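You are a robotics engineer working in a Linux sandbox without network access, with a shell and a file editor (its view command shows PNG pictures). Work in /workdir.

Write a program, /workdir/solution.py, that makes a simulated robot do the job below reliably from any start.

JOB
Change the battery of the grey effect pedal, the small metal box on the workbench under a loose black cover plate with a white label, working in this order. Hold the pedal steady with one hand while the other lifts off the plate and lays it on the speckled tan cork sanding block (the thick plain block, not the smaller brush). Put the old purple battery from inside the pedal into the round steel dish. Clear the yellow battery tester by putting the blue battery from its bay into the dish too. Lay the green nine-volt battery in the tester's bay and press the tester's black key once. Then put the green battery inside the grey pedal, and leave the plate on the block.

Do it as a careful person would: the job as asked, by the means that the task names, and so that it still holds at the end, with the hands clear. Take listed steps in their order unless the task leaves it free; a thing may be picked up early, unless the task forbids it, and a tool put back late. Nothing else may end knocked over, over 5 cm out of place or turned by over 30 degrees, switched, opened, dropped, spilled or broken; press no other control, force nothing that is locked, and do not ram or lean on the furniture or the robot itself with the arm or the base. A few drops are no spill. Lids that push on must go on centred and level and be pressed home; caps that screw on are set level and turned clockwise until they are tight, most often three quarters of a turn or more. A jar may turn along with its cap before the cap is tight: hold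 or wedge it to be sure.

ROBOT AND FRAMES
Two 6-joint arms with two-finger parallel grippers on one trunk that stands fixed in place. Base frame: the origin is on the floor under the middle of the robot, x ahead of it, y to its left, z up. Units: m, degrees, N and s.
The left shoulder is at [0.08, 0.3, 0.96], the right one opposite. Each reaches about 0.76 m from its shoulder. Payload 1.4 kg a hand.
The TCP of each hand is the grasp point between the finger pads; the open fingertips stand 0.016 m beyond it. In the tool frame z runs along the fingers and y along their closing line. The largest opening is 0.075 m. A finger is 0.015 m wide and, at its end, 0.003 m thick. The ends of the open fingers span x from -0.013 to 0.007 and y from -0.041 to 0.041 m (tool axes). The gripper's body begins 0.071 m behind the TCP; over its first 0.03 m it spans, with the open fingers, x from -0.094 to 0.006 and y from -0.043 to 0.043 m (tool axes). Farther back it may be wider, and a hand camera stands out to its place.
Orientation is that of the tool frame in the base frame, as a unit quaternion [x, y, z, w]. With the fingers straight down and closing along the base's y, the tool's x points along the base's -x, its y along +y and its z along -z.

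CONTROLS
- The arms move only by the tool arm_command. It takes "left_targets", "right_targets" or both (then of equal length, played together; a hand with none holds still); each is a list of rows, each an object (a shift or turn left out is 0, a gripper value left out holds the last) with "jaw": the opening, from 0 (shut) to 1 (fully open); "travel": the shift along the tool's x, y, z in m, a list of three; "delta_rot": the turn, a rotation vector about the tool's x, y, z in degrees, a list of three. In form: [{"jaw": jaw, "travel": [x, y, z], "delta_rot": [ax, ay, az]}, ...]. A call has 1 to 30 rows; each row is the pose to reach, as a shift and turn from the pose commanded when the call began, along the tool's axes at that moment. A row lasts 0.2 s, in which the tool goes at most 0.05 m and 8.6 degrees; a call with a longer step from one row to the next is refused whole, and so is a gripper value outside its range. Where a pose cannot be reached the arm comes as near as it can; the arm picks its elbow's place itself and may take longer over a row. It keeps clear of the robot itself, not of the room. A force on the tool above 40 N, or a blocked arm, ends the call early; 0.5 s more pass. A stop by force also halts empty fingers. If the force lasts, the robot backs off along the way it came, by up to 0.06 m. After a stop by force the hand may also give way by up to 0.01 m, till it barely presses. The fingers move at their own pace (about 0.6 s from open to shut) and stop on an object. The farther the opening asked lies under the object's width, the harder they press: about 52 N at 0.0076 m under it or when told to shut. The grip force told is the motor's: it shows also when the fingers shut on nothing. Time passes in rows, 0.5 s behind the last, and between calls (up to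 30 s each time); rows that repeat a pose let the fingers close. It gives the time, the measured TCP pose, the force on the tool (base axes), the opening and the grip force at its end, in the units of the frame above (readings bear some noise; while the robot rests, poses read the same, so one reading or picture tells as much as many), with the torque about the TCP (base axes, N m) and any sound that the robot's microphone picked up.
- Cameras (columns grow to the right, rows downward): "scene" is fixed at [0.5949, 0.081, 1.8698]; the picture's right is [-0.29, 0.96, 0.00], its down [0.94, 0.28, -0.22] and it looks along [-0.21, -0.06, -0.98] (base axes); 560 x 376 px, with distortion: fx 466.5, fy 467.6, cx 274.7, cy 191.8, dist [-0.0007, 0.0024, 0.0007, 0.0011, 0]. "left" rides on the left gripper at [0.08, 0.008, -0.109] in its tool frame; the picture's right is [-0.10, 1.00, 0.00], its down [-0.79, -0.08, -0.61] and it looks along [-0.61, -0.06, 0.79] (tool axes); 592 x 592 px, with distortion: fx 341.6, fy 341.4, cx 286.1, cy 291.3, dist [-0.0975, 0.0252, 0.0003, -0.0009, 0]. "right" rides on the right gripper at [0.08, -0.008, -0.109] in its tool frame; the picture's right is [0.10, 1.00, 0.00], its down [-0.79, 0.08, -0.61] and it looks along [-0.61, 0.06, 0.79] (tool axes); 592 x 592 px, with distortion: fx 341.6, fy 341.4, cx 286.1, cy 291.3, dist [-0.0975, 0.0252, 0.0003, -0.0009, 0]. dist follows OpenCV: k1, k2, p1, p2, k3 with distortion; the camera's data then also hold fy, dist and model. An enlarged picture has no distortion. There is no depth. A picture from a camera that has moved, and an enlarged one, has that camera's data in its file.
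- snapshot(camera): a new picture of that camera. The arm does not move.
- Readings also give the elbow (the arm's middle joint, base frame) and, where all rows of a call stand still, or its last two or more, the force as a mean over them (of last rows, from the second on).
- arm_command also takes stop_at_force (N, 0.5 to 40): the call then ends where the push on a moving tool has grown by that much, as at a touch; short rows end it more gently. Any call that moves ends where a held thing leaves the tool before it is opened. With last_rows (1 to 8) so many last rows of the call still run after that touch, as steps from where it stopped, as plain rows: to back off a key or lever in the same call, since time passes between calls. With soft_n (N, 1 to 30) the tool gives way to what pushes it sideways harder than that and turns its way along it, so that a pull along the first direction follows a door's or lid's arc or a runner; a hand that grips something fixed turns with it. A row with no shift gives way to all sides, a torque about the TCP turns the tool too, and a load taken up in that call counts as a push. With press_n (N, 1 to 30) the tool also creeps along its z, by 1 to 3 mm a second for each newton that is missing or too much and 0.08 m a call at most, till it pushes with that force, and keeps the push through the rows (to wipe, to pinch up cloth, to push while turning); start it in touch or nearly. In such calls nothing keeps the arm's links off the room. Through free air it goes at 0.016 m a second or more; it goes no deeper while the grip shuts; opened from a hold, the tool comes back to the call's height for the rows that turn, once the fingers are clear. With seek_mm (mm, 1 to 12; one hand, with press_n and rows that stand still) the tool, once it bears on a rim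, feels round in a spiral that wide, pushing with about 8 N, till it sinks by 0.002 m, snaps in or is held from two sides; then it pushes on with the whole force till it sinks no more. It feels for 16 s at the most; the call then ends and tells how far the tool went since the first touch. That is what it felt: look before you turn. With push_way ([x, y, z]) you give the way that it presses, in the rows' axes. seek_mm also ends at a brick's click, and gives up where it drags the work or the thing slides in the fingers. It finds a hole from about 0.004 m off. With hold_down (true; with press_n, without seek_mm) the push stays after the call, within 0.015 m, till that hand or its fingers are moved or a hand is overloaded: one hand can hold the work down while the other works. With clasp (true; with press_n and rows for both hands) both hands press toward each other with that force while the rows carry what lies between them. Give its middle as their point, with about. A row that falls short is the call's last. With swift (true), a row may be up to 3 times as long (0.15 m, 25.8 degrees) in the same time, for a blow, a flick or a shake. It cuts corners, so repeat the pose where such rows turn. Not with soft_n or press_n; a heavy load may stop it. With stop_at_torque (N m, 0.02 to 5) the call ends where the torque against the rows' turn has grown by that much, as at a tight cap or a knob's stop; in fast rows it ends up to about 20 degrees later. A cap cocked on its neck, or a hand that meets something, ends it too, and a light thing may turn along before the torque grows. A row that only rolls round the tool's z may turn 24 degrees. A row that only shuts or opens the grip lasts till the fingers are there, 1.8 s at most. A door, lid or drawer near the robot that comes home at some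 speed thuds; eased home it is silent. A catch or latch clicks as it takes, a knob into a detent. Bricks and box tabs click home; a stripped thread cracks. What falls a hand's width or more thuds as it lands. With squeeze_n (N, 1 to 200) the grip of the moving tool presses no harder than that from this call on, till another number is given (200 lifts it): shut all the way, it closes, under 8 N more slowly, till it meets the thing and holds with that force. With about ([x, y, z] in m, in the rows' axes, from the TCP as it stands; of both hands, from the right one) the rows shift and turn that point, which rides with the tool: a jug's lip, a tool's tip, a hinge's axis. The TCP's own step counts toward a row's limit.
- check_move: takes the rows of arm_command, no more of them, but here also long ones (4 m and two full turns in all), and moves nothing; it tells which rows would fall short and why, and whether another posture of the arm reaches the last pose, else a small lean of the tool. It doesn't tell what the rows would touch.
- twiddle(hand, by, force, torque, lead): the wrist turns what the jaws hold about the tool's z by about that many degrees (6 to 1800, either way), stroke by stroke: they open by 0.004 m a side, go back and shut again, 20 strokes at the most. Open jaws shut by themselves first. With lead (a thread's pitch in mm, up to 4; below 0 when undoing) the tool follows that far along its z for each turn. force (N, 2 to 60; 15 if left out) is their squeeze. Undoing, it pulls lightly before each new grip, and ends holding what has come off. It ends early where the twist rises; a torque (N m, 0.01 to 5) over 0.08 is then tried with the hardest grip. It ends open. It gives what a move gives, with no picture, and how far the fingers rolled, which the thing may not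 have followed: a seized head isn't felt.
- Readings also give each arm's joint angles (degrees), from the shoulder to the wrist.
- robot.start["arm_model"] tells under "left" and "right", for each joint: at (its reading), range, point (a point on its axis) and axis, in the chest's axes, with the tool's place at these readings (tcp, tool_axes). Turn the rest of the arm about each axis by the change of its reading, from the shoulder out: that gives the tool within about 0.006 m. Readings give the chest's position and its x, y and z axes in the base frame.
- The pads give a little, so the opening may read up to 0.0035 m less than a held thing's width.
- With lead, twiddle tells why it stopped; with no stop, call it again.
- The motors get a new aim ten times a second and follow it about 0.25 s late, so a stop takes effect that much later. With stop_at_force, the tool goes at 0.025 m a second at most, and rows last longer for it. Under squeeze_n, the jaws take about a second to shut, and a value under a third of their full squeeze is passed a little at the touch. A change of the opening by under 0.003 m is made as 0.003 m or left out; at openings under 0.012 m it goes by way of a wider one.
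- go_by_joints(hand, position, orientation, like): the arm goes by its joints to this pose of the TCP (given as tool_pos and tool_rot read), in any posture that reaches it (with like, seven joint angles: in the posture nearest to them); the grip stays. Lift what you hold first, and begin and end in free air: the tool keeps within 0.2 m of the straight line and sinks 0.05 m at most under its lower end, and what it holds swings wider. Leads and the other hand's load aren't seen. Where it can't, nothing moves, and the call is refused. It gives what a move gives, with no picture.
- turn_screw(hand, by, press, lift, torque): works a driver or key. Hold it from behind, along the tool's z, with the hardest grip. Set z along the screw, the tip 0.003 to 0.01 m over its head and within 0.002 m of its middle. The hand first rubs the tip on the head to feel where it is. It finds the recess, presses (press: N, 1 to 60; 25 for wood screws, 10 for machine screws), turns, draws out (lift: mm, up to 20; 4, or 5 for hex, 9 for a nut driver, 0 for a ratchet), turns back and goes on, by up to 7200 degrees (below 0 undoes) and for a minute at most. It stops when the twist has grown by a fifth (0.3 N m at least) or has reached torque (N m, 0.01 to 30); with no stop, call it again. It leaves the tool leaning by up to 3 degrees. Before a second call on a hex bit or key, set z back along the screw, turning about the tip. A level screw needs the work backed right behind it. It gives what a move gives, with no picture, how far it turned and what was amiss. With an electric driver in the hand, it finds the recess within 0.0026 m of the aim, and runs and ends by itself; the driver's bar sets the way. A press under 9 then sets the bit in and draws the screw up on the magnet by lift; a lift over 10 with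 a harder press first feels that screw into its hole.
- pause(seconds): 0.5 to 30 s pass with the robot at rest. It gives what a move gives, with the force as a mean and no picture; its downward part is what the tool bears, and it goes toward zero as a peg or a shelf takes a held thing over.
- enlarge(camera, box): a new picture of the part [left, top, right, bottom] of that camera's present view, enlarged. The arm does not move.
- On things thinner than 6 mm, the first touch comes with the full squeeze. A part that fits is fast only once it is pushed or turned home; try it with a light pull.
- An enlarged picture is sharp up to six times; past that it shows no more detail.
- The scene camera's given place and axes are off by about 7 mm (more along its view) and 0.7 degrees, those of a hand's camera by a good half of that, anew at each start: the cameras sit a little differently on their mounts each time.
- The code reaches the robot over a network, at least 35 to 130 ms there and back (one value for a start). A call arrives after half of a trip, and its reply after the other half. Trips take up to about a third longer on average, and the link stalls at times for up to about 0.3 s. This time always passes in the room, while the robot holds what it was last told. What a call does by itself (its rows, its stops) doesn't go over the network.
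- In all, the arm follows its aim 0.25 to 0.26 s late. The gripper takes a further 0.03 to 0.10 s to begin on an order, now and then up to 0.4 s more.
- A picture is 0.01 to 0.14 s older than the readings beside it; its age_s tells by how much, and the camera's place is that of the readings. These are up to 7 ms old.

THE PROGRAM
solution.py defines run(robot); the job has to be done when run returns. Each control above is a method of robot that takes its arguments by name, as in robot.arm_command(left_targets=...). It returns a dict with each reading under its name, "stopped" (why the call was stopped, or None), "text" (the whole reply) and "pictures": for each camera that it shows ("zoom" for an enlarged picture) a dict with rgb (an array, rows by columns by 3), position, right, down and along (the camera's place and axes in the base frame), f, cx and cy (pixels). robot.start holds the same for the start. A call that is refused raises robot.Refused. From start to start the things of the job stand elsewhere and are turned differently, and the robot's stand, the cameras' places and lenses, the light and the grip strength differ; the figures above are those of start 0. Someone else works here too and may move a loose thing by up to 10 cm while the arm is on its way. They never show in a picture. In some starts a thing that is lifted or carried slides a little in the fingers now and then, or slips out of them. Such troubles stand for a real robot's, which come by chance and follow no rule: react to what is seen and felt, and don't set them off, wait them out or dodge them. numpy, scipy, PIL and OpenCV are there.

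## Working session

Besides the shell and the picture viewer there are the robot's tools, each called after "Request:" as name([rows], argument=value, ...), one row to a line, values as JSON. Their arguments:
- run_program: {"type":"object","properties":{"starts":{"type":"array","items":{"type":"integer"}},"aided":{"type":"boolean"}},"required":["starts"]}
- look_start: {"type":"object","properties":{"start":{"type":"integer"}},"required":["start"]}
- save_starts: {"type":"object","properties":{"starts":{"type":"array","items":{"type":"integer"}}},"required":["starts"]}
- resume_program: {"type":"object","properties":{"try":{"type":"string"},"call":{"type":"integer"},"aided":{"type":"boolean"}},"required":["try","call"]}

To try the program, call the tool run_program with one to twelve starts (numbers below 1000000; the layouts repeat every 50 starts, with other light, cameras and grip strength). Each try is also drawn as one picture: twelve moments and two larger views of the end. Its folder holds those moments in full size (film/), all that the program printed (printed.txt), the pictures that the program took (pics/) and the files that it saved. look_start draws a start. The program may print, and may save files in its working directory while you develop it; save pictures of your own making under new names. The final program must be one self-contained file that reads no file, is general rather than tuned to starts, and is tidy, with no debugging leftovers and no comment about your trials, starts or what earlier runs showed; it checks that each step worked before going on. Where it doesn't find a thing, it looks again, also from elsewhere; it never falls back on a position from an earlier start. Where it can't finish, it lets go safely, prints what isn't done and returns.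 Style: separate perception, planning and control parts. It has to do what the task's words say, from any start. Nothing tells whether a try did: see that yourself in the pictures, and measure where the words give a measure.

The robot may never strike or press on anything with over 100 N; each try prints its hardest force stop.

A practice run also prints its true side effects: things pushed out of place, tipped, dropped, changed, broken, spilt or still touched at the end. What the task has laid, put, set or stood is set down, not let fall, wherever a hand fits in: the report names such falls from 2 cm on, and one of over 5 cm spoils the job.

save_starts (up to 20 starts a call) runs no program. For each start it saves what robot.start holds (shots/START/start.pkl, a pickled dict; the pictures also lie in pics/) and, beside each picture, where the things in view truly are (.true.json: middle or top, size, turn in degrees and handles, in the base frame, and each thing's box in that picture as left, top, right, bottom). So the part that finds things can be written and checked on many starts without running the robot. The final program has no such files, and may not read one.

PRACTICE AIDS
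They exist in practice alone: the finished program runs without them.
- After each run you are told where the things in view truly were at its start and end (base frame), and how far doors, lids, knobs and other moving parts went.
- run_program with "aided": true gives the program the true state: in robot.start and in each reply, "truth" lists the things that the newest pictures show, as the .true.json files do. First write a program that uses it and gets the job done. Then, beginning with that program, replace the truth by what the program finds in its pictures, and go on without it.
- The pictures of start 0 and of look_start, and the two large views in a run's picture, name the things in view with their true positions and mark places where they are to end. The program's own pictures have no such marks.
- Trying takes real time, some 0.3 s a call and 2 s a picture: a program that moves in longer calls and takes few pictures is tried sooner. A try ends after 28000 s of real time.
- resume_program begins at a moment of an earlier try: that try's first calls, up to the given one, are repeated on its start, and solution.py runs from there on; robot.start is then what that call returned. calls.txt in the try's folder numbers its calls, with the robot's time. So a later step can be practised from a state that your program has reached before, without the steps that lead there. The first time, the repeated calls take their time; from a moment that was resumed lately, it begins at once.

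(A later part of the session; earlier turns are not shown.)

```bash
cd /workdir && cat src/60_drive.py && cat dev/keytest.py && cat dev/ed.py && cat dev/build.sh && cat dev/dbg.py dev/dbgdrag.py
```

```text
# ======================================================================================
# Control: driving the joints
# ======================================================================================

class Mishap(Exception):
    """Something went otherwise than planned; the step can be tried again."""


class Slip(Mishap):
    """A load left the fingers."""


class Blocked(Mishap):
    """An arm was stopped on its way."""


class Misplaced(Mishap):
    """A thing is not where the plan had it."""


class Awkward(Mishap):
    """No hand can take a thing where it lies."""


class Stuck(Exception):
    """The job cannot go on."""


class Drive:
    """Moves one arm's joints to where they are wanted, allowing for their friction.

    A joint rests short of its command by `PLAY`, on the side it came from, plus a `bias`.
    """

    PLAY = np.array([0.15, 0.5, 0.4, 0.33, 0.2, 0.2])

    def __init__(self, robot, side):
        self.robot, self.side = robot, side
        chest = Pose(robot.start["chest position"], np.array(robot.start["chest axes"]).T)
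        self.model = Kinematics(robot.start["arm_model"][side], chest)
        self.lag, self.bias, self.sounds = np.zeros(6), np.zeros(6), []
        self.tool = self.q = self.opening = None
        self.read(robot.start)

    def read(self, reply):
        def get(name):
            return reply[f"{self.side}_{name}"]
        self.tool = Pose(get("tool_pos"), Rotation.from_quat(get("tool_rot")).as_matrix())
        q = np.array(get("joint angles"))[self.model.joints]
        tool, slopes = self.model.slopes(q)
        self.q = q + np.linalg.pinv(slopes[:3]) @ (self.tool.p - tool.p)
        self.opening = get("gripper_width")
        self.sounds.append(str(reply.get("heard", "")))

    def _commands(self, path, speed):
        """Joint commands, one for each row, that lead along the path."""
        lag, start, commands = self.lag, self.q, []
        for goal in path:
            way = goal - start
            poses = [self.model.forward(start + way * share)[0] for share in np.linspace(0, 1, 7)]
            shift, angle = 6 * np.max([a.gap(b) for a, b in zip(poses, poses[1:])], 0)
            count = max(1, math.ceil(shift / (0.2 * speed)), math.ceil(angle / 5.5))
            slack = self.bias + np.sign(way) * self.PLAY - lag
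            lag = lag + np.clip(slack, -2 * np.abs(way), 2 * np.abs(way))
            if way.any():
                shares = np.r_[1:count + 1, count] / count
                commands += [start + way * share + lag for share in shares]
            start = goal
        return commands

    def _bridged(self, commands):
        """The commands with more put in where a step is too long, as after a hard push."""
        bridged = [self.q + self.lag]
        for command in commands:
            shift, angle = self.model.forward(bridged[-1])[0].gap(self.model.forward(command)[0])
            count = 1 + int(max(shift / 0.045, angle / 8))
            bridged += list(np.linspace(bridged[-1], command, count + 1)[1:])
        return bridged[1:]

    def _play(self, commands, jaw=None, **options):
        """One call with a row for each joint command, and one more for the jaw if given."""
        last = self.q + self.lag
        origin = self.model.forward(last)[0].inverse()
        steps = [origin @ self.model.forward(command)[0] for command in commands]
        rows = [{"travel": step.p.tolist(), "delta_rot": np.degrees(rotvec(step.R)).tolist()}
                for step in steps]
        if jaw is not None:
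            rows.append({**(rows[-1] if rows else {}), "jaw": jaw})
        reply = self.robot.arm_command(**{f"{self.side}_targets": rows}, **options)
        self.read(reply)
        stopped = reply["stopped"] or next((key for key in reply if "out of reach" in key), None)
        self.lag = self.bias.copy() if stopped else [last, *commands][-1] - self.q
        return stopped

    def follow(self, path, speed, free, dwell):
        """Go through joint waypoints and dwell some rows; gives the reason for an early stop."""
        last_way = path[-1] - (self.q if len(path) == 1 else path[-2])
        commands = self._bridged(self._commands(path, speed))
        commands += commands[-1:] * dwell
        for first in range(0, len(commands), 30):
            stopped = self._play(commands[first:first + 30])
            if stopped:
                return stopped
        if free:
            self.bias += 0.6 * (np.abs(last_way) > 0.5) * np.clip(path[-1] - self.q, -1, 1)
        return None

    def jaws(self, opening, squeeze=None, relax=False):
        """Work the fingers; with `relax` the arm first stops pushing on what it touches."""
        play = 0.6 * self.PLAY
        eased = self.q + self.bias + np.clip(self.lag - self.bias, -play, play)
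        self._play(self._bridged([eased] * 2 * relax), float(np.clip(opening / OPENING, 0, 1)),
                   **({"squeeze_n": squeeze} if squeeze else {}))


# more pitch, first depth (None: one stroke), first slant, push, back, speed
VARS=[(0,None,-.15,12,-.15,.025),(0,None,-.12,11,-.12,.035),(0,1,0,12,0,.025),(0,1,0,12,.3,.025),(0,1,0,12,.3,.06),(0,3,-.15,13,.3,.06),(0,3,-.15,13,.3,.12),(0,1,-.15,12,0.1,.12),(0,-2,0,12,-.1,.04),(-5,None,-.1,12,-.1,.025),(5,1,0,13,.4,.06)]
def main(spy):
    job=Job(spy); job.lookout.get_ready(); tester=job.scene.tester
    job.lookout.inspect(tester); hand=job.crew.right; out=open('keys.txt','w')
    key=tester.pose(KEY); yaw=math.degrees(math.atan2(key[1]+.3,key[0]-.08))
    best=next(job.planner.touches([hand],tester,key)); T=tester.pose@best.tool; pitch=round(math.degrees(math.acos(-T.R[2,2])))
    for var in VARS:
        more,first,slant,push,back,speed=var
        tool=tester.pose.inverse()@Pose(tester.pose(KEY),turn(Z,yaw))@fingertips(pitch+more,0.0,-MM)
        ahead=turn(Z,yaw)[:,0]
        move=Move(0,hand,tester,tool,0.0); hand.open(0.0); res=[]
        try:
            job.approach(move,lambda:(tester.pose@move.tool).shifted(ahead*slant*9*MM),1.2*MM,9*MM)
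            t0=np.array(spy.truth['tester']['centre'])
            for k in range(18):
                goal=tester.pose@move.tool; over=goal.raised(9*MM).shifted(ahead*slant*9*MM)
                if k:
                    for _ in range(2):
                        if hand.steer(over,1.5*MM): break
                hand.drive.sounds.clear()
                try:
                    R=hand.pose.R
                    if first is not None: hand.follow([hand.angles(Pose(goal.p-(Z+ahead*slant)*first*MM,R))],.025,free=False)
                    hand.follow([hand.angles(Pose(goal.p-Z*push*MM-ahead*back*push*MM,R))],speed,free=False); s=''
                except Blocked: s='!'; hand.open(0.012); hand.open(0.0)
                off=(hand.pose.p-goal.p)*1e3
                n=sum(x.count('click') for x in hand.drive.sounds); hand.drive.sounds.clear()
                hand.go(over.raised(6*MM)); m=sum(x.count('click') for x in hand.drive.sounds)
                res.append(f"{n}{'+%d'%m if m else ''}{s}({off[0]:.0f},{off[2]:.1f})")
                if s: job.lookout.look(hand,tester)
                hand.lower(over.p,slack=np.inf)
            job.lookout.look(hand,tester); res.append('moved %.0f'%(np.linalg.norm(np.array(spy.truth['tester']['centre'])-t0)*1e3))
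        except Mishap as e: res.append(str(e.args[0])[:40])
        builtins.print(var,'|',*res,file=out,flush=True)
        hand.rise(0.04)
def sub(f,a,b):
    f='/workdir/'+f; s=open(f).read(); assert s.count(a)==1,(f,s.count(a),a); open(f,'w').write(s.replace(a,b))
def between(f,a,b,new):
    f='/workdir/'+f; s=open(f).read(); i=s.index(a); j=s.index(b,i) if b else len(s); open(f,'w').write(s[:i]+new+s[j:])
#!/bin/bash
# build.sh [extra files]: concatenates src (and extras) into solution.py, and src alone into dev/sol.py
cd /workdir
cat src/*.py > dev/sol.py
cat src/*.py "$@" > solution.py
# ---- debugging harness (not part of the final program)
import pickle, time, traceback, builtins
np.set_printoptions(suppress=True,precision=1,linewidth=200)
_out=open('trace.txt','w')
def note(*a): builtins.print(*a,file=_out,flush=True)
_NAMES={'grey effect pedal':'pedal','pedal base plate':'plate','battery tester':'tester','sanding block':'block','steel parts dish':'dish','old nine-volt battery':'purple battery','blue nine-volt battery':'blue battery','green nine-volt battery':'green battery'}
class Spy:
    def __init__(s,robot): s.r=robot; s.start=robot.start; s.Refused=robot.Refused; s.n=0; s.truth={}; s.pic=None; s.views=[]
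    def __getattr__(s,n):
        def f(**k):
            r=getattr(s.r,n)(**k); s.n+=1
            for t in r.get('truth',[]) or []:
                if t['name'] in _NAMES: s.truth[_NAMES[t['name']]]=t
            if r.get('pictures'): s.pic=list(r['pictures'].values())[0]; s.picn=s.n
            if n=='arm_command':
                h='left' if 'left_targets' in k else 'right'; rows=k[h+'_targets']
                extra=[f'{kk}={str(v)[:160]}' for kk,v in r.items() if v and not kk.startswith(('left_','right_','chest','text','pictures','clock','truth','left joints','right joints'))]
                note(f"   #{s.n} t={r['clock']:.0f} {h} rows={len(rows)}",f"jaw={rows[-1]['jaw']*75:.1f}" if 'jaw' in rows[-1] else '',np.array(r[h+'_tool_pos'])*1e3,'w=%.1f g=%.0f F='%(r[h+'_gripper_width']*1e3,r[h+'_gripper_force']),np.array(r[h+'_contact_force']),*extra)
            return r
        return f
def _ypr(T):
    y=T.R[:,1]; yaw=math.degrees(math.atan2(-y[0],y[1])); f=turn(Z,yaw)[:,0]; z=T.R[:,2]
    return f'yaw {yaw:.0f} pitch {math.degrees(math.atan2(z@f,-z[2])):.0f} roll {math.degrees(math.asin(y[2])):.0f}'
def _mv(m):
    if m is None: return 'None'
    T=m.anchor.pose@m.tool
    return f'{m.hand.side} {m.anchor.name} cost {m.cost:.2f} at {T.p*1e3} {_ypr(T)} open {m.opening*1e3:.0f}'
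def _wrap(cls,name,before=None,after=None):
    f=getattr(cls,name)
    def g(self,*a,**k):
        if before: before(self,*a,**k)
        t=time.process_time(); r=f(self,*a,**k)
        if after: after(self,r,time.process_time()-t,*a,**k)
        return r
    setattr(cls,name,g)
_fits=[]
for _n in('search','refine'): _wrap(Fit,_n,after=lambda f,r,t,*a,**k:_fits.append(f) if not _fits or _fits[-1] is not f else None)
def _draw(job,tag):
    if not _fits: return
    im=np.uint8(255*np.clip(_fits[-1].view.rgb[:,:,::-1]/255,0,1)**0.8); im[_fits[-1].view.covered]//=2; im=cv2.resize(im,None,fx=1.5,fy=1.5,interpolation=cv2.INTER_CUBIC); done=set()
    for f in _fits[::-1]:
        for t,e in zip(f.things,f.edges()):
            if t.name in done or not len(e): continue
            done.add(t.name); o,s=e.match(f.view,2)
            for p,oo,ss in zip(e.pixels,o,s):
                q=(p+.5)*1.5-.5; cv2.circle(im,(int(q[0]*16),int(q[1]*16)),16,(0,255,0) if ss>.5 and abs(oo)<1.5 else (0,0,255),-1,cv2.LINE_AA,4)
    cv2.imwrite(f'v{job.robot.picn:03d}_{tag}.jpg',im,[1,88])
def _things(job,seen):
    Q={}
    for f in _fits:
        for t in f.things:
            if t.name in f.matched: Q[t.name]=(f.quality(t),f.seen[t.name])
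    o=[]
    for t in job.scene.things:
        if t.name in Q:
            tr=job.robot.truth.get(t.name); e=''
            if tr and t.pose is not None: e=f" e{(t.pose.p-tr['centre'])*1e3}{wrap(t.pose.yaw-tr['yaw'],360 if 'batt' in t.name else 180):.0f}" if t.name!='dish' else f" e{(t.pose.p-tr['centre'])*1e3}"
            o.append(f"{t.name[:3]}{'' if t in seen else '*' if t.held else '?'} {Q[t.name][0]:.2f}/{Q[t.name][1]}{e}")
    return ' | '.join(o)
_looks=[]
def _save(L,kind,hand,w):
    def P(p): return None if p is None else (p.p.copy(),p.R.copy())
    _looks.append(dict(kind=kind,side=hand and hand.side,wanted=[t.name for t in w],opened=not L.scene.covered(L.scene.pedal),things=[(t.name,P(t.pose),t.doubt.copy(),t.held) for t in L.scene.things],trust={t.name:t.trust for t in L.scene.things},
        hands={h.side:dict(q=h.drive.q.copy(),opening=h.drive.opening,state=h.calibration.state.copy(),cov=h.calibration.cov.copy(),last=h.calibration.last,mount=P(h.mount),gains=h.gains,load=h.load and h.load.name,grip=P(h.grip),firm=P(h.firm_grip)) for h in L.crew.hands},gains=L.gains))
def _keep(L):
    p=dict(L.robot.pic); p['rgb']=cv2.imencode('.jpg',p['rgb'][:,:,::-1],[1,97,cv2.IMWRITE_JPEG_SAMPLING_FACTOR,cv2.IMWRITE_JPEG_SAMPLING_FACTOR_444])[1]
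    _looks[-1].update(pic=p,n=L.robot.picn,truth=dict(L.robot.truth),after=[(t.name,t.pose and (t.pose.p,t.pose.R)) for t in L.scene.things])
def _prelook(job,hand,*w): _fits.clear(); hand.before=hand.pose; _save(job,'look',hand,w)
def _look(job,seen,t,hand,*w):
    note(f'  look #{job.robot.picn} {hand.side} {t:.1f}s/m{hand.calibration.spare(hand.pose):.0f} corr',hand.before.twist_to(hand.pose)*np.r_[[1e3]*3,[57.3]*3],_things(job,seen)); _draw(job,hand.side); _keep(job)
    if hand.load is not None: G=hand.grip.inverse(); note('     grip',G.p*1e3,'SLID' if hand.grip is hand.firm_grip else '',_ypr(hand.pose),'load tilt',np.degrees(np.arcsin(hand.load.pose.R[2,:2])))
_wrap(Lookout,'look',_prelook,_look)
_wrap(Lookout,'survey',lambda j:(_fits.clear(),j.crew.park(*j.crew.idle()),_save(j,'survey',None,())),lambda j,seen,t:(note(f'  survey #{j.robot.picn} {t:.1f}s',_things(j,seen)),_draw(j,'scene'),_keep(j)))
_wrap(Hand,'calibrate_mount',lambda h:_fits.clear(),lambda h,r,t:note('  mount',h.side,r,h.mount.p*1e3,_fits[-1].quality(_fits[-1].things[0])))
_wrap(Hand,'steer',lambda h,g,tol:note('  steer miss',h.miss(g)*[1e3,1e3,1e3,1],'angle %.1f'%h.pose.gap(g)[1]))
_wrap(Hand,'lower',None,lambda h,r,t,p,*a,**k:note('  lowered; off by',(h.pose.p-p)*1e3,a,k))
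_wrap(Job,'approach',lambda j,m,*a,**k:note(' approach',_mv(m)))
_wrap(Planner,'next_carry',None,lambda j,r,t,*a:note(f' plan {t:.1f}s',r and (_mv(r[0]),'->',r[1].anchor.name,getattr(r[1],'places',[''])[0])))
_wrap(Job,'move',lambda j,t,*a,**k:note('MOVE',t.name))
_wrap(Lookout,'inspect',lambda j,t,*a,**k:note('INSPECT',t.name))
def print(*a): builtins.print(*a); note('PRINT',*a)
def main(spy): Job(spy).run()
def run(robot):
    t=time.time(); spy=Spy(robot)
    try: main(spy)
    except Exception: note(traceback.format_exc()); builtins.print(traceback.format_exc()[-500:])
    pickle.dump(dict(start={k:v for k,v in robot.start.items() if k!='pictures'},looks=_looks),open('looks.pkl','wb'))
    note('TRUTH',*[f"{k[:3]} {np.array(v['centre'])*1e3} yaw {v.get('yaw')} tilt {v.get('tilt')};" for k,v in spy.truth.items()])
    builtins.print('real time %.0f'%(time.time()-t))
_wrap(Job,'slide_in',lambda j,m,w:note('  slide in',w*1e3))
def _prej(o,*a): o.was=o.battery.pose
_wrap(Outlines,'judge',_prej,lambda o,r,t,*a:note('   outlines',r,len(o.planes)//24,'%.1fs'%t,r and 'misfit %.2f -> %.2f'%(o._misfit(o.was),o._misfit(o.battery.pose)),'OVERRULED'*(o.was is not o.battery.pose),'tilt %.0f'%math.degrees(math.acos(min(1,abs(o.battery.pose.R[2,2]))))))
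def _pre(j,why,t):
    j._t0=dict(j.robot.truth); r=j.planner.drag(j.crew.hands,t); note('DRAG',t.name,r and (_mv(r[0]),r[1]*1e3),'true',np.array(j.robot.truth[t.name]['centre'])*1e3,j.robot.truth[t.name]['yaw']); j._way=r and r[1]
def _post(j,r,dt,why,t):
    j.lookout.look(min(j.crew.hands,key=lambda h:np.linalg.norm(h.pose.p-t.pose.p)))
    T=j.robot.truth
    print('DRAGGED',t.name,'from',np.array(j._t0[t.name]['centre'])*1e3,'wanted',j._way*1e3,{k[:3]:((np.array(T[k]['centre'])-j._t0[k]['centre'])*1e3,round(wrap(T[k]['yaw']-j._t0[k]['yaw'],360))) for k in j._t0 if k==t.name or np.linalg.norm(np.array(T[k]['centre'])-j._t0[k]['centre'])>0.002})
_wrap(Job,'drag',_pre,_post)
```

```bash
cd /workdir && cat src/42_grasps.py
```

```text
# ======================================================================================
# Planning: grasps, places and routes
# ======================================================================================

SAFE_HEIGHT = BENCH + 0.062
TIP = np.array([0.75, 0.0, 16.0]) * MM
Move = collections.namedtuple("Move", "cost hand anchor tool opening")
Move.__doc__ = "A tool pose in the frame of the thing `anchor`, and the opening to go with it."


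@functools.lru_cache(None)
def fingertips(pitch, depth, level):
    """The tool pose whose fingers reach `depth` below z = 0, centred on x = 0 at z = -level."""
    R = lean(0, pitch)
    outline = np.array([(6.5, 0, -40), (6.5, 0, 16), (-5, 0, 16), (-49, 0, -32)]) * MM @ R.T
    height = -depth - outline[:, 2].min()
    above = outline[:, 2] + height + level
    crossings = [(x * above[k + 1] - outline[k + 1, 0] * above[k]) / (above[k + 1] - above[k])
                 for k, x in enumerate(outline[:3, 0]) if above[k] * above[k + 1] < 0]
    return Pose((-np.mean(crossings), 0, height), R)


def grasps(thing, skews=(0,), few=False):
    """Ways to take a box from above: their costs, and the tool's poses in the box's frame.

    A box that leans steeply has more than one face that looks up.
    """
    ups = np.flatnonzero(np.abs(thing.pose.R[2]) > 0.55)
    costs, grips = zip(*(way for up in ups for way in grasps_over(thing, up, skews, few)))
    return np.array(costs), Pose.stack(grips)


def grasps_over(thing, up, skews, few):
    axes, half = upright(thing, up)
    thin = half[2] < 3 * MM
    if thin:
        to_bench = max(1, round((thing.pose.p[2] + half[2] - BENCH) / MM - 0.8, 1))
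        depths = {min(11, to_bench): 0, min(8, to_bench): 0.4}
    else:
        depths = {5: 0.6} if few else {11: 0, 8: 0.15, 6: 0.5, 4.5: 1.0}
    for quarter, skew in itertools.product(range(4), skews):
        length, width = half[quarter % 2], 2 * half[1 - quarter % 2]
        if width > OPENING - 2 * MM:
            continue
        frame = axes @ Pose(R=turn(Z, 90 * quarter + skew))
        shifts = range(-50, 51, 2) if thin else (0, -7, 7) if length > 0.02 and not few else (0,)
        for pitch, depth, shift in itertools.product(range(-30, 60, 5), depths, shifts):
            tool = fingertips(pitch, depth * MM, min(half[2], depth * MM / 2))
            # Swung far ahead, the hand's camera has only a grazing view.
            cost = (depths[depth] + (pitch / 50) ** 2 + (max(0, pitch - 30) / 12) ** 2
                    + abs(skew) / 12 + (0.012 if thin else 0.04) * abs(shift))
            yield cost, frame @ tool.shifted((shift * MM, 0, half[2]))


def seated(grip):
    """A grip once the shutting fingers have centred the thing and turned it square to them."""
    seat = grip.inverse()
    axis = seat.R[:, np.argmax(np.abs(seat.R[1]))]
    square = Rotation.align_vectors([Y], [axis * np.sign(axis[1])])[0].as_matrix()
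    return Pose(seat.p * [1, 0, 1], square @ seat.R).inverse()


def width_at(thing, grip):
    return 2 * thing.shape.extent[np.argmax(np.abs(grip.R[:, 1]))]


def openings(thing, grip, spares):
    return {min(OPENING, round(width_at(thing, grip) + spare * MM, 4)) for spare in spares}


def cost_of(move):
    return move.cost if move else np.inf


class Planner:
    """Chooses tool poses that an arm reaches with room around the hand."""

    RELAY = 2.5

    def __init__(self, scene):
        self.scene, self.setbacks, self.places = scene, [], []

    def headroom(self, pose, balls, *but):
        """How far to raise a pose for its balls to be over everything near it."""
        return max(0.0, self.scene.skyline(pose.p, 0.04, *but) + 6 * MM - lowest(balls, pose))

    def lift(self, thing, pose):
        return max(0.02, self.headroom(pose, thing.shape.balls, thing))

    @staticmethod
    def strain(hand, tools, lift):
        """The cost of nearing the arm's limits at each pose or on the way up from it."""
        margin = np.minimum(*(hand.calibration.solve(tools.raised(z))[1] for z in (0, lift)))
        spare = np.minimum(*(hand.calibration.spare(tools.raised(z)) for z in (0, lift)))
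        cost = np.maximum(22 - np.minimum(margin, spare), 0) ** 2 / 220
        cost += np.maximum(9 - spare, 0) ** 2 / 4
        return np.where((margin > 4) & (spare > 0), cost, np.inf)

    def wariness(self, tools):
        """The cost of being like a tool pose that led to a mishap."""
        return sum(2.5 * np.exp(-((tools.p - failed.p) ** 2).sum(-1) / 0.02 ** 2
                                - ((tools.R - failed.R) ** 2).sum((-2, -1)) / 0.3)
                   for failed in self.setbacks)

    def ranked(self, hand, anchor, costs, tools, lift, obstacles, widths, limit=np.inf):
        """Moves in the order of their cost, which grows as the gaps beside the hand narrow.

        `tools` are in the anchor's frame; `widths(tool)` gives the openings to choose from.
        """
        placed = anchor.pose @ tools
        costs, ready = costs + self.strain(hand, placed, lift) + self.wariness(placed), []
        for k in np.argsort(costs)[:400]:
            while ready and ready[0][0] <= costs[k]:
                yield heapq.heappop(ready)[2]
            if costs[k] >= limit:
                break
            options = [(np.inf, 0)]
            for opening in widths(tools[k]):
                balls = hand_balls(opening, hand.sign)
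                gap = clearance(balls, placed[k].raised(3 * MM), obstacles, 7 * MM) / MM
                if gap > 0.7 and clearance(balls, placed[k], obstacles, MM) > -0.2 * MM:
                    options.append((costs[k] + (7 - gap) ** 2 / 12, opening))
            cost, opening = min(options)
            if cost < limit and any(thing.spine for thing in obstacles):
                way = Pose.stack([placed[k].raised(z) for z in (0, lift + 0.02)])
                postures = hand.calibration.solve(way)[0]
                cost += max(hand.drive.model.jostling(q, obstacles) for q in postures)
            if cost < limit:
                heapq.heappush(ready, (cost, k, Move(cost, hand, anchor, tools[k], opening)))
        for _, _, move in sorted(ready):
            yield move

    def skews(self, thing):
        """The angles by which a battery has room to turn as the fingers shut on it."""
        others = self.scene.standing(thing)

        def has_room(angle):
            turned = Pose(thing.pose.p, turn(Z, angle) @ thing.pose.R).raised(3 * MM)
            return clearance(thing.shape.balls, turned, others, floor=False) > 1.5 * MM

        return [0, *filter(has_room, (-20, -10, 10, 20))] if thing.shape.colour else [0]

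    def picks(self, hand, thing, costs, grips, screens=(), limit=np.inf):
        others = [t for t in self.scene.standing() if t.name != thing.name]

        def widths(grip):
            """The openings from which the fingers shut on the thing with nothing else between."""
            def free(opening):
                balls, tool = hand_balls(opening, hand.sign), thing.pose @ grip
                return clearance(balls, tool.raised(MM), others, MM, floor=False) > -0.2 * MM

            steps = sorted(openings(thing, grip, (1, 5, 9, 14, 20)))
            return list(itertools.takewhile(free, steps) if thing.shape.colour else steps)[1:]

        obstacles = others + list(screens) + [thing] * bool(thing.shape.colour)
        lift = self.lift(thing, thing.pose)
        return self.ranked(hand, thing, costs, grips, lift, obstacles, widths, limit)

    def tippy(self, thing):
        """The plate all but fills the open hand; a fingertip that lands on it can tip it over."""
        return thing is self.scene.plate and thing.top > BENCH + 8 * MM

    def run_up(self, move, screens):
        """From where to slide the fingers round a tippy thing, as a shift in its frame.

        The shift is zero for other things, and where there is no room beyond the thing's end.
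        """
        hand, thing = move.hand, move.anchor
        if self.tippy(thing):
            points = (thing.pose @ move.tool)(hand_balls(move.opening, hand.sign)[:, :3])
            along = thing.pose.local(points[points[:, 2] < thing.top + 5 * MM])[:, 0]
            way = np.sign(along.mean())
            shift = X * way * (thing.shape.extent[0] + 7 * MM - (way * along).min())
            start = Pose.stack([move.tool.shifted(shift)])
            if any(self.ranked(hand, thing, np.zeros(1), start, 0.02,
                               self.scene.standing() + list(screens), lambda _: (move.opening,))):
                return shift
        return np.zeros(3)

    def place(self, hand, thing, grip, goal, screens=(), limit=np.inf):
        """The best way to set down a thing held at `grip` (the tool's pose in its frame)."""
        costs, spots = goal.spots(thing)
        if not len(costs):
            return None
        lift = self.lift(thing, goal.anchor.pose @ spots[0])
        return next(self.ranked(hand, goal.anchor, costs, spots @ grip, lift,
                                self.scene.standing(thing) + list(screens),
                                lambda _: openings(thing, grip, goal.spares), limit), None)

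    def transfer(self, hands, thing, goal, screens=(), least_lean=0):
        """The best pick that also lets the hand set the thing down at the goal, or None."""
        choice, limit, (costs, grips) = None, np.inf, grasps(thing, self.skews(thing))
        costs[-(thing.pose @ grips).R[:, 2, 2] > math.cos(math.radians(least_lean))] = np.inf
        for hand in hands:
            for pick in self.picks(hand, thing, costs, grips, screens):
                if pick.cost >= limit:
                    break
                cost = pick.cost + 3 * (self.tippy(thing) and not self.run_up(pick, screens).any())
                place = self.place(hand, thing, seated(pick.tool), goal, screens, limit - cost)
                if place:
                    limit = cost + place.cost
                    choice = pick._replace(cost=limit)
        return choice

    def stops(self, near=None):
        """Bare places on the bench, in all headings; if `near` a place, only the best few."""
        def cost(place):
            xy, room = place
            way = 0 if near is None else np.linalg.norm(xy - near[:2])
            return 4 * max(0, 1 - room / 0.06) + 8 * way

        places = sorted(self.places, key=cost)[:None if near is None else 24]
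        return [(cost(place), place[0], yaw) for place in places for yaw in range(0, 360, 30)]

    def relay(self, hands, thing, goal, limit):
        """A stop on the bench that gets the thing to the goal in two carries, or None.

        The first carry may have begun.
        """
        costs, grips = grasps(thing, few=True)
        carrier = next((hand for hand in hands if hand.load is thing), None)
        if carrier:
            costs, grips = np.r_[costs, np.inf], Pose.stack([*grips, carrier.grip])
        legs = np.full((2, len(hands), len(costs)), np.inf)
        for (h, hand), k in itertools.product(enumerate(hands), np.flatnonzero(costs < np.inf)):
            first = not carrier and next(self.picks(hand, thing, costs[[k]], grips[[k]]), None)
            second = self.place(hand, thing, grips[k], goal, limit=8)
            legs[:, h, k] = cost_of(first), costs[k] + cost_of(second)
        if carrier:
            legs[0, hands.index(carrier), -1] = 0.0
        stops, bench = self.stops(), OnBench(self.scene, [])
        if not stops:
            return None
        rests = Pose.stack([bench.lying(thing, *xy, 0, yaw) for _, xy, yaw in stops])
        placed = bench.anchor.pose @ rests
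        strains = np.array([self.strain(hand, placed[:, None] @ grips, 0.03) for hand in hands])
        least = (legs[:, :, None] + strains).min((1, 3)).sum(0)
        bounds = [self.RELAY + stop[0] for stop in stops] + least
        choice = None
        for k in np.argsort(bounds)[:250]:
            if bounds[k] >= limit:
                break
            cost = self.RELAY + stops[k][0] + bench.crowding(thing, rests[k], 0.012)
            for leg in legs:
                picks = [self.picks(hand, thing.at(placed[k]), leg[h], grips, limit=limit - cost)
                         for h, hand in enumerate(hands) if cost < limit]
                cost += min([cost_of(next(moves, None)) for moves in picks], default=np.inf)
            if cost < limit:
                limit, choice = cost, OnBench(self.scene, [stops[k]])
        return choice

    def next_carry(self, hands, thing, goal, detours):
        """The pick to make next and its goal, which may be a stop on the way; or None."""
        if goal.flat and abs(thing.pose.R[2, 2]) < 0.7 and detours < 3:
            stop = RolledFlat(self.scene, self.stops(thing.pose.p))
            pick = self.transfer(hands, thing, stop)
            if pick:
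                return pick, stop
        goal.forget()
        pick = self.transfer(hands, thing, goal)
        limit = cost_of(pick) - 2 * detours
        if thing.shape.colour and limit > 6:
            stop = self.relay(hands, thing, goal, limit)
            if stop is None and pick is None:
                stop = OnBench(self.scene, self.stops(np.array([0.45, 0.0])))
            first = stop and self.transfer(hands, thing, stop)
            if first:
                return first, stop
        return pick and (pick, goal)

    def set_down(self, hands, carrier, stop, goal, screens):
        """Where and how the carrier can put its load: as planned, or else as best it can."""
        thing = carrier.load
        choices = (lambda: stop, lambda: goal,
                   lambda: thing.shape.colour and self.relay(hands, thing, goal, np.inf),
                   lambda: OnBench(self.scene, self.stops(thing.pose.p)))
        for choice in filter(None, (choose() for choose in choices)):
            choice.forget()
            move = self.place(carrier, thing, carrier.grip, choice, screens)
            if move:
                return move, choice
        return None

    def hold(self, hand, pick):
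        """A pinch on the pedal's end wall or corner that leaves the other hand room for its pick.

        A corner slips out of fingers that lie flat on it or askew.
        """
        spots = [((56.2 * sx, 32.2 * sy), math.degrees(math.atan2(sy, sx)) + skew, pitch, 9,
                  0.3 + (skew / 11) ** 4 + (max(0, pitch - 45) / 8) ** 2)
                 for sx, sy, skew, pitch in itertools.product((1, -1), (1, -1), range(-16, 17, 8),
                                                              range(10, 60, 5))]
        spots += [((59.5 * sx, y), 0, pitch, depth, 0.3 + (9 - depth) / 4)
                  for sx, y, pitch, depth in itertools.product((1, -1), range(-16, 17, 8),
                                                               range(10, 60, 5), (9, 7))]
        costs, tools = [], []
        for (xy, heading, pitch, depth, cost), way in itertools.product(spots, (90, -90)):
            costs.append(cost + (pitch / 60) ** 2)
            tools.append(Pose(np.array([*xy, 24]) * MM, turn(Z, heading + way))
                         @ fingertips(pitch, depth * MM, 0.0))
        picking = pick.anchor.pose @ pick.tool
        obstacles = self.scene.standing() + [pick.hand.obstacle(picking.raised(z), pick.opening)
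                                             for z in (0, 0.05)]
        return next(self.ranked(hand, self.scene.pedal, np.array(costs), Pose.stack(tools), 0.02,
                                obstacles, lambda _: (0.018, 0.022, 0.026)), None)

    def hold_and_pick(self, hands, goal):
        """The best pair of a hold on the pedal and a pick of the plate, or None."""
        plate, choice, limit = self.scene.plate, None, np.inf
        goal.forget()
        for hand, holder in itertools.permutations(hands):
            crossing = 1.5 * (hand.sign * goal.anchor.pose.p[1] < 0)
            for least_lean in (0, 28, 38, 48):
                draft = self.transfer([hand], plate, goal, least_lean=least_lean)
                if draft is None or crossing + draft.cost + 1 > limit:
                    break
                hold = self.hold(holder, draft)
                pick = hold and self.transfer([hand], plate, goal,
                                              [holder.obstacle(hold.anchor.pose @ hold.tool, 0.01)])
                if pick and crossing + hold.cost + pick.cost < limit:
                    choice, limit = (hold, pick), crossing + hold.cost + pick.cost
        return choice

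    def touches(self, hands, thing, point):
        """Moves, best first, that set the shut fingertips on a point of a thing."""
        yaws, pitches = np.mgrid[-60:61:15, 5:60:5].reshape(2, -1)
        tools = Pose.stack([Pose(point, turn(Z, yaw)) @ fingertips(pitch, 0.0, -MM)
                            for yaw, pitch in zip(yaws, pitches)])
        costs, tools = (pitches / 30) ** 2 + (yaws / 150) ** 2, thing.pose.inverse() @ tools
        return heapq.merge(*(self.ranked(hand, thing, costs, tools, 0.02,
                                         self.scene.standing(thing), lambda _: (0.0,))
                             for hand in hands), key=cost_of)

    def drag(self, hands, thing):
        """A touch on a battery that no hand can take, and a way to draw it along; or None.

        It is to end where it is easy to take, or at least nearer by and with more room.
        """
        others, options = self.scene.standing(thing), []
        for angle, length in itertools.product(range(0, 360, 30), (12, 24, 40)):
            way = turn(Z, angle)[:, 0] * length * MM
            gaps = [clearance(thing.shape.balls, thing.pose.shifted(way * share + Z * 2 * MM),
                              others, floor=False) for share in np.linspace(0, 1, 5)]
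            if min(gaps) > min(gaps[0], 0) - 0.5 * MM:
                moved = thing.at(thing.pose.shifted(way))
                picks = [next(self.picks(hand, moved, *grasps(moved, few=True)), None)
                         for hand in hands]
                options.append((min(30, *map(cost_of, picks)) + 50 * (way[0] - gaps[-1]), way))
        top = np.r_[thing.pose.p[:2], self.scene.support(thing.pose.p)]
        for _, way in sorted(options, key=lambda option: option[0]):
            for move in itertools.islice(self.touches(hands, thing, top), 12):
                end = (thing.pose @ move.tool).shifted(way)
                if (self.strain(move.hand, end, 0.02) < np.inf
                        and clearance(hand_balls(0.0, move.hand.sign), end, others) > MM):
                    return move, way
        return None

    @staticmethod
    def viewpoint(hand, point, distance, swing=0.0, screens=()):
        """Joint angles from which the hand's camera has a good look at a point, or None."""
        bearing = math.degrees(math.atan2(*(point - hand.drive.model.points[0])[1::-1]))
        for share, pitch in itertools.product((1, 0), range(0, 45, 4)):
            R = lean(0.6 * bearing + share * swing, pitch)
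            tool = Pose(point - R @ [0.028, 0, distance], R)
            tool = tool.raised(max(0, SAFE_HEIGHT + 0.015 - lowest(hand.balls(), tool)))
            q, margin = hand.calibration.solve(tool)
            if (min(margin, hand.calibration.spare(tool)) > 10
                    and hand.drive.model.jostling(q, screens) < 2):
                return q
        return None

    @staticmethod
    def route(hand, goal, screens):
        """Joint waypoints to a place above `goal`, over the things and clear of the other hand.

        To gain room, the hand may first back away from the other one, and cross higher up.
        A load is given room to slide down in the fingers.
        """
        balls, calibration, best = hand.balls(), hand.calibration, (np.inf, None)
        safe = SAFE_HEIGHT + 13 * MM * (hand.load is not None)
        away = unit((hand.pose.p - screens[0].pose.p) * [1, 1, 0])

        def risen(q, height):
            while lowest(balls, calibration.pose(q)) < height and q[1] > -60:
                q = q - np.eye(6)[1] * 0.4
            return q

        def intrusion(a, b):
            span = np.abs(b - a).max()
            gaps = [clearance(balls, calibration.pose(q), screens, 0.015, floor=False)
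                    for q in np.linspace(a, b, 2 + int(span / 3))]
            return np.mean((0.015 - np.array(gaps)) ** 2) / MM ** 2 * span

        backs = (0, 0.025, 0.05) if lowest(balls, hand.pose) > SAFE_HEIGHT - 0.012 else (0,)
        for rise, back in sorted(itertools.product(np.arange(7) * 0.02, backs), key=sum):
            cost, height, start = (rise + back) / MM, safe + rise, hand.drive.q
            if cost >= best[0]:
                break
            if back:
                start, margin = calibration.solve(hand.pose.shifted(away * back))
                if margin <= 5:
                    continue
            way = [start, risen(start, height), risen(goal, height), risen(goal, safe)]
            dip = min(lowest(balls, calibration.pose(q)) for q in np.linspace(way[1], way[2], 15))
            cost += 100 * max(0.0, safe - 2 * MM - dip) / MM
            cost += sum(map(intrusion, [hand.drive.q, *way], way))
            if cost < best[0]:
                best = cost, way
        return best[1]
```

```bash
cd /workdir && cat dev/keysum.py; ls runs | tail -30 | tr '\n' ' '; for r in 045 046 047 048 049 050; do echo == $r; timeout 60 python3 dev/keysum.py $r 2>&1 | tail -14; done; grep -h "approach .* tester.*open 0" runs/04[1-4]_*/trace.txt | sed 's/.*pitch \([0-9-]*\).*/\1/' | sort | uniq -c
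```

```text
import sys,glob,re,collections
R=collections.defaultdict(list)
for r in sys.argv[1:]:
  for f in sorted(glob.glob(f'runs/{r}_*/keys.txt')):
    for l in open(f):
        v,res=l.split('|'); R[v].append((re.findall(r'(\d+)(\+\d+)?(!?)\(',res),re.findall(r'moved (\d+)',res)))
for v,L in R.items():
    n=sum(len(a) for a,_ in L)
    print(v,n,'none',[sum(x[0]=='0' for x in a) for a,_ in L],'multi',[sum(int(x[0])>1 or bool(x[1]) for x in a) for a,_ in L],'stops',sum(x[2]=='!' for a,_ in L for x in a),'moved',[m and int(m[0]) for _,m in L])
045_start33 045_start37 046_start183 046_start230 046_start33 047_start131 047_start161 047_start183 047_start230 047_start33 047_start37 048_start12 048_start13 048_start2 048_start230 048_start33 048_start35 048_start39 049_start12 049_start161 049_start230 049_start33 049_start35 049_start37 050_start131 050_start161 050_start230 050_start33 050_start35 050_start37 == 045
== 046
== 047
(15, 20, 12, 0, 0.025, 0)  84 none [0, 0, 0, 0, 0, 0] multi [0, 2, 1, 0, 1, 1] stops 0 moved [1, 0, 0, 0, 0, 1]
(15, 20, 12, 0, 0.05, 0)  84 none [0, 0, 0, 0, 0, 0] multi [0, 0, 1, 0, 0, 1] stops 1 moved [0, 1, 1, 1, 1, 0]
(15, 20, 12, 0, 0.11, 0)  84 none [0, 0, 0, 0, 8, 5] multi [1, 1, 0, 2, 2, 3] stops 11 moved [1, 4, 0, 2, 13, 9]
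(15, 20, 12, 0.4, 0.025, 0)  84 none [0, 0, 0, 0, 0, 0] multi [10, 11, 10, 10, 9, 12] stops 0 moved [1, 0, 0, 0, 1, 0]
(15, 20, 12, 0.4, 0.05, 0)  84 none [0, 0, 0, 0, 0, 0] multi [4, 6, 7, 6, 6, 7] stops 1 moved [0, 0, 0, 0, 0, 0]
(15, 20, 16, 0.5, 0.05, 0)  84 none [0, 0, 0, 0, 0, 0] multi [7, 8, 7, 8, 8, 3] stops 2 moved [1, 1, 1, 1, 4, 1]
(15, 20, 8, 0, 0.025, 0)  84 none [0, 0, 0, 0, 0, 0] multi [0, 3, 0, 0, 0, 0] stops 0 moved [1, 0, 0, 0, 0, 1]
(15, 20, 13, 0.4, 0.05, 1)  84 none [0, 13, 0, 0, 0, 0] multi [5, 1, 1, 6, 6, 4] stops 2 moved [1, 10, 0, 0, 1, 1]
(0, 20, 12, 0, 0.025, 0)  84 none [0, 0, 0, 0, 0, 0] multi [0, 0, 0, 0, 0, 0] stops 0 moved [1, 1, 0, 0, 1, 1]
(0, 20, 12, 0.4, 0.05, 0)  84 none [0, 0, 0, 0, 0, 0] multi [6, 8, 10, 10, 5, 5] stops 5 moved [1, 1, 0, 1, 1, 1]
(-15, 20, 12, 0.4, 0.05, 0)  84 none [0, 0, 0, 0, 10, 0] multi [5, 8, 5, 4, 3, 6] stops 3 moved [1, 1, 5, 0, 9, 0]
== 048
(0, 0, 12, 0, 0.025, 0)  98 none [0, 0, 0, 0, 0, 0, 0] multi [0, 0, 0, 0, 1, 0, 0] stops 0 moved [0, 0, 0, 0, 0, 1, 1]
(-14, 0, 12, 0, 0.025, 0)  98 none [0, 0, 0, 0, 0, 0, 0] multi [0, 0, 0, 2, 0, 0, 0] stops 0 moved [1, 0, 1, 1, 1, 0, 1]
(14, 0, 12, 0, 0.025, 0)  98 none [0, 0, 0, 0, 0, 0, 0] multi [1, 0, 0, 1, 0, 0, 0] stops 0 moved [0, 0, 0, 0, 0, 0, 0]
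(0, 0, 12, -0.2, 0.025, 0)  98 none [0, 0, 0, 0, 0, 1, 0] multi [0, 0, 0, 0, 0, 0, 0] stops 0 moved [0, 1, 1, 1, 1, 2, 0]
(0, 0, 12, 0.15, 0.025, 0)  98 none [0, 0, 0, 0, 0, 0, 0] multi [0, 0, 0, 5, 4, 2, 1] stops 0 moved [0, 0, 0, 0, 0, 0, 1]
(-14, 0, 12, 0.15, 0.025, 0)  98 none [0, 0, 0, 0, 0, 0, 0] multi [2, 0, 0, 8, 2, 1, 0] stops 1 moved [1, 0, 0, 2, 0, 0, 0]
(0, 8, 12, 0.15, 0.025, 0)  98 none [0, 0, 0, 0, 0, 0, 0] multi [2, 0, 0, 2, 5, 2, 1] stops 0 moved [0, 0, 0, 0, 0, 1, 1]
(0, 0, 12, 0.15, 0.025, 5)  98 none [0, 0, 0, 0, 0, 0, 0] multi [4, 0, 1, 4, 4, 0, 0] stops 1 moved [0, 0, 0, 3, 1, 0, 0]
(0, 0, 12, 0.4, 0.025, 0)  98 none [0, 0, 0, 0, 0, 0, 0] multi [5, 8, 5, 8, 10, 11, 5] stops 0 moved [1, 1, 0, 0, 1, 1, 0]
(0, 0, 12, 0.4, 0.025, 5)  98 none [0, 0, 0, 0, 0, 0, 0] multi [11, 5, 10, 7, 13, 9, 4] stops 0 moved [1, 0, 0, 0, 0, 1, 1]
(0, 8, 12, 0.4, 0.025, 0)  98 none [0, 0, 0, 0, 0, 0, 0] multi [7, 3, 6, 10, 12, 7, 2] stops 0 moved [0, 1, 1, 1, 0, 0, 0]
(0, 0, 8, 0, 0.05, 0)  98 none [0, 0, 0, 0, 0, 0, 0] multi [0, 0, 1, 1, 1, 0, 0] stops 2 moved [0, 0, 1, 1, 0, 0, 1]
== 049
(0, 0, 12, -0.2, 0.025, 0)  108 none [0, 0, 0, 0, 3, 0] multi [0, 2, 0, 0, 0, 0] stops 0 moved [1, 2, 1, 2, 1, 1]
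(0, 0, 9, -0.2, 0.025, 0)  108 none [0, 0, 1, 0, 2, 4] multi [0, 0, 0, 0, 0, 0] stops 0 moved [0, 1, 1, 1, 1, 0]
(0, 0, 9, -0.35, 0.025, 0)  108 none [6, 1, 10, 6, 12, 5] multi [0, 3, 1, 3, 0, 3] stops 0 moved [0, 3, 1, 7, 0, 1]
(0, 0, 9, -0.2, 0.016, 0)  108 none [0, 0, 0, 0, 5, 0] multi [0, 2, 1, 2, 0, 0] stops 0 moved [1, 1, 1, 2, 0, 1]
(0, 0, 9, -0.35, 0.016, 0)  108 none [9, 1, 8, 2, 9, 10] multi [0, 3, 1, 2, 0, 0] stops 0 moved [0, 3, 1, 4, 1, 0]
(0, 0, 7, -0.25, 0.02, 0)  108 none [7, 3, 7, 2, 9, 5] multi [0, 3, 0, 1, 0, 1] stops 0 moved [0, 1, 0, 1, 0, 0]
(0, 0, 9, -0.1, 0.025, 0)  108 none [0, 0, 0, 0, 0, 0] multi [0, 0, 0, 2, 0, 1] stops 0 moved [1, 1, 1, 1, 0, 1]
(0, 5, 9, -0.2, 0.025, 0)  108 none [1, 2, 8, 5, 12, 8] multi [0, 3, 0, 2, 0, 2] stops 0 moved [0, 9, 2, 9, 1, 9]
(0, 5, 9, -0.35, 0.025, 0)  108 none [9, 9, 11, 14, 16, 9] multi [1, 3, 0, 1, 0, 3] stops 0 moved [1, 3, 0, 1, 0, 2]
(0, 5, 12, 0, 0.025, 0)  108 none [0, 1, 4, 0, 12, 14] multi [0, 5, 0, 1, 1, 0] stops 0 moved [1, 15, 16, 3, 16, 24]
(0, 10, 9, -0.2, 0.025, 0)  90 none [6, 13, 14, 7, 13, 0] multi [2, 3, 2, 2, 2, 0] stops 0 moved [4, 12, 2, 6, 1, []]
== 050
(0, None, -0.15, 12, -0.15, 0.025)  108 none [0, 0, 0, 0, 0, 0] multi [0, 0, 0, 0, 0, 0] stops 0 moved [1, 1, 1, 1, 1, 1]
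(0, None, -0.12, 11, -0.12, 0.035)  108 none [0, 0, 0, 0, 0, 0] multi [0, 1, 0, 0, 0, 1] stops 1 moved [1, 7, 1, 1, 1, 1]
(0, 1, 0, 12, 0, 0.025)  108 none [0, 0, 0, 0, 0, 0] multi [3, 5, 3, 5, 4, 1] stops 0 moved [1, 1, 1, 1, 0, 1]
(0, 1, 0, 12, 0.3, 0.025)  108 none [0, 0, 0, 0, 0, 0] multi [1, 3, 1, 6, 0, 4] stops 0 moved [0, 0, 0, 1, 1, 0]
(0, 1, 0, 12, 0.3, 0.06)  108 none [0, 0, 0, 0, 0, 0] multi [2, 6, 6, 6, 2, 2] stops 0 moved [1, 0, 0, 0, 0, 1]
(0, 3, -0.15, 13, 0.3, 0.06)  108 none [0, 0, 0, 0, 0, 0] multi [0, 1, 0, 0, 2, 1] stops 0 moved [0, 1, 1, 1, 1, 1]
(0, 3, -0.15, 13, 0.3, 0.12)  108 none [0, 0, 0, 0, 0, 0] multi [0, 1, 0, 1, 0, 0] stops 0 moved [1, 0, 0, 1, 1, 1]
(0, 1, -0.15, 12, 0.1, 0.12)  108 none [0, 0, 0, 0, 0, 0] multi [2, 0, 1, 3, 0, 2] stops 0 moved [2, 1, 1, 1, 0, 1]
(0, -2, 0, 12, -0.1, 0.04)  108 none [0, 0, 0, 0, 0, 0] multi [3, 4, 6, 0, 0, 1] stops 0 moved [1, 1, 0, 2, 1, 1]
(-5, None, -0.1, 12, -0.1, 0.025)  19 none [0, 0, 0, 0, 0, 0] multi [0, 0, 0, 0, 4, 0] stops 0 moved [[], [], [], [], 1, []]
(5, 1, 0, 13, 0.4, 0.06)  90 none [0, 0, 0, 0, 0, 0] multi [0, 0, 2, 1, 0, 0] stops 0 moved [[], 0, 1, 0, 0, 1]
      6 10
     19 15
     14 20
      3 25
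```

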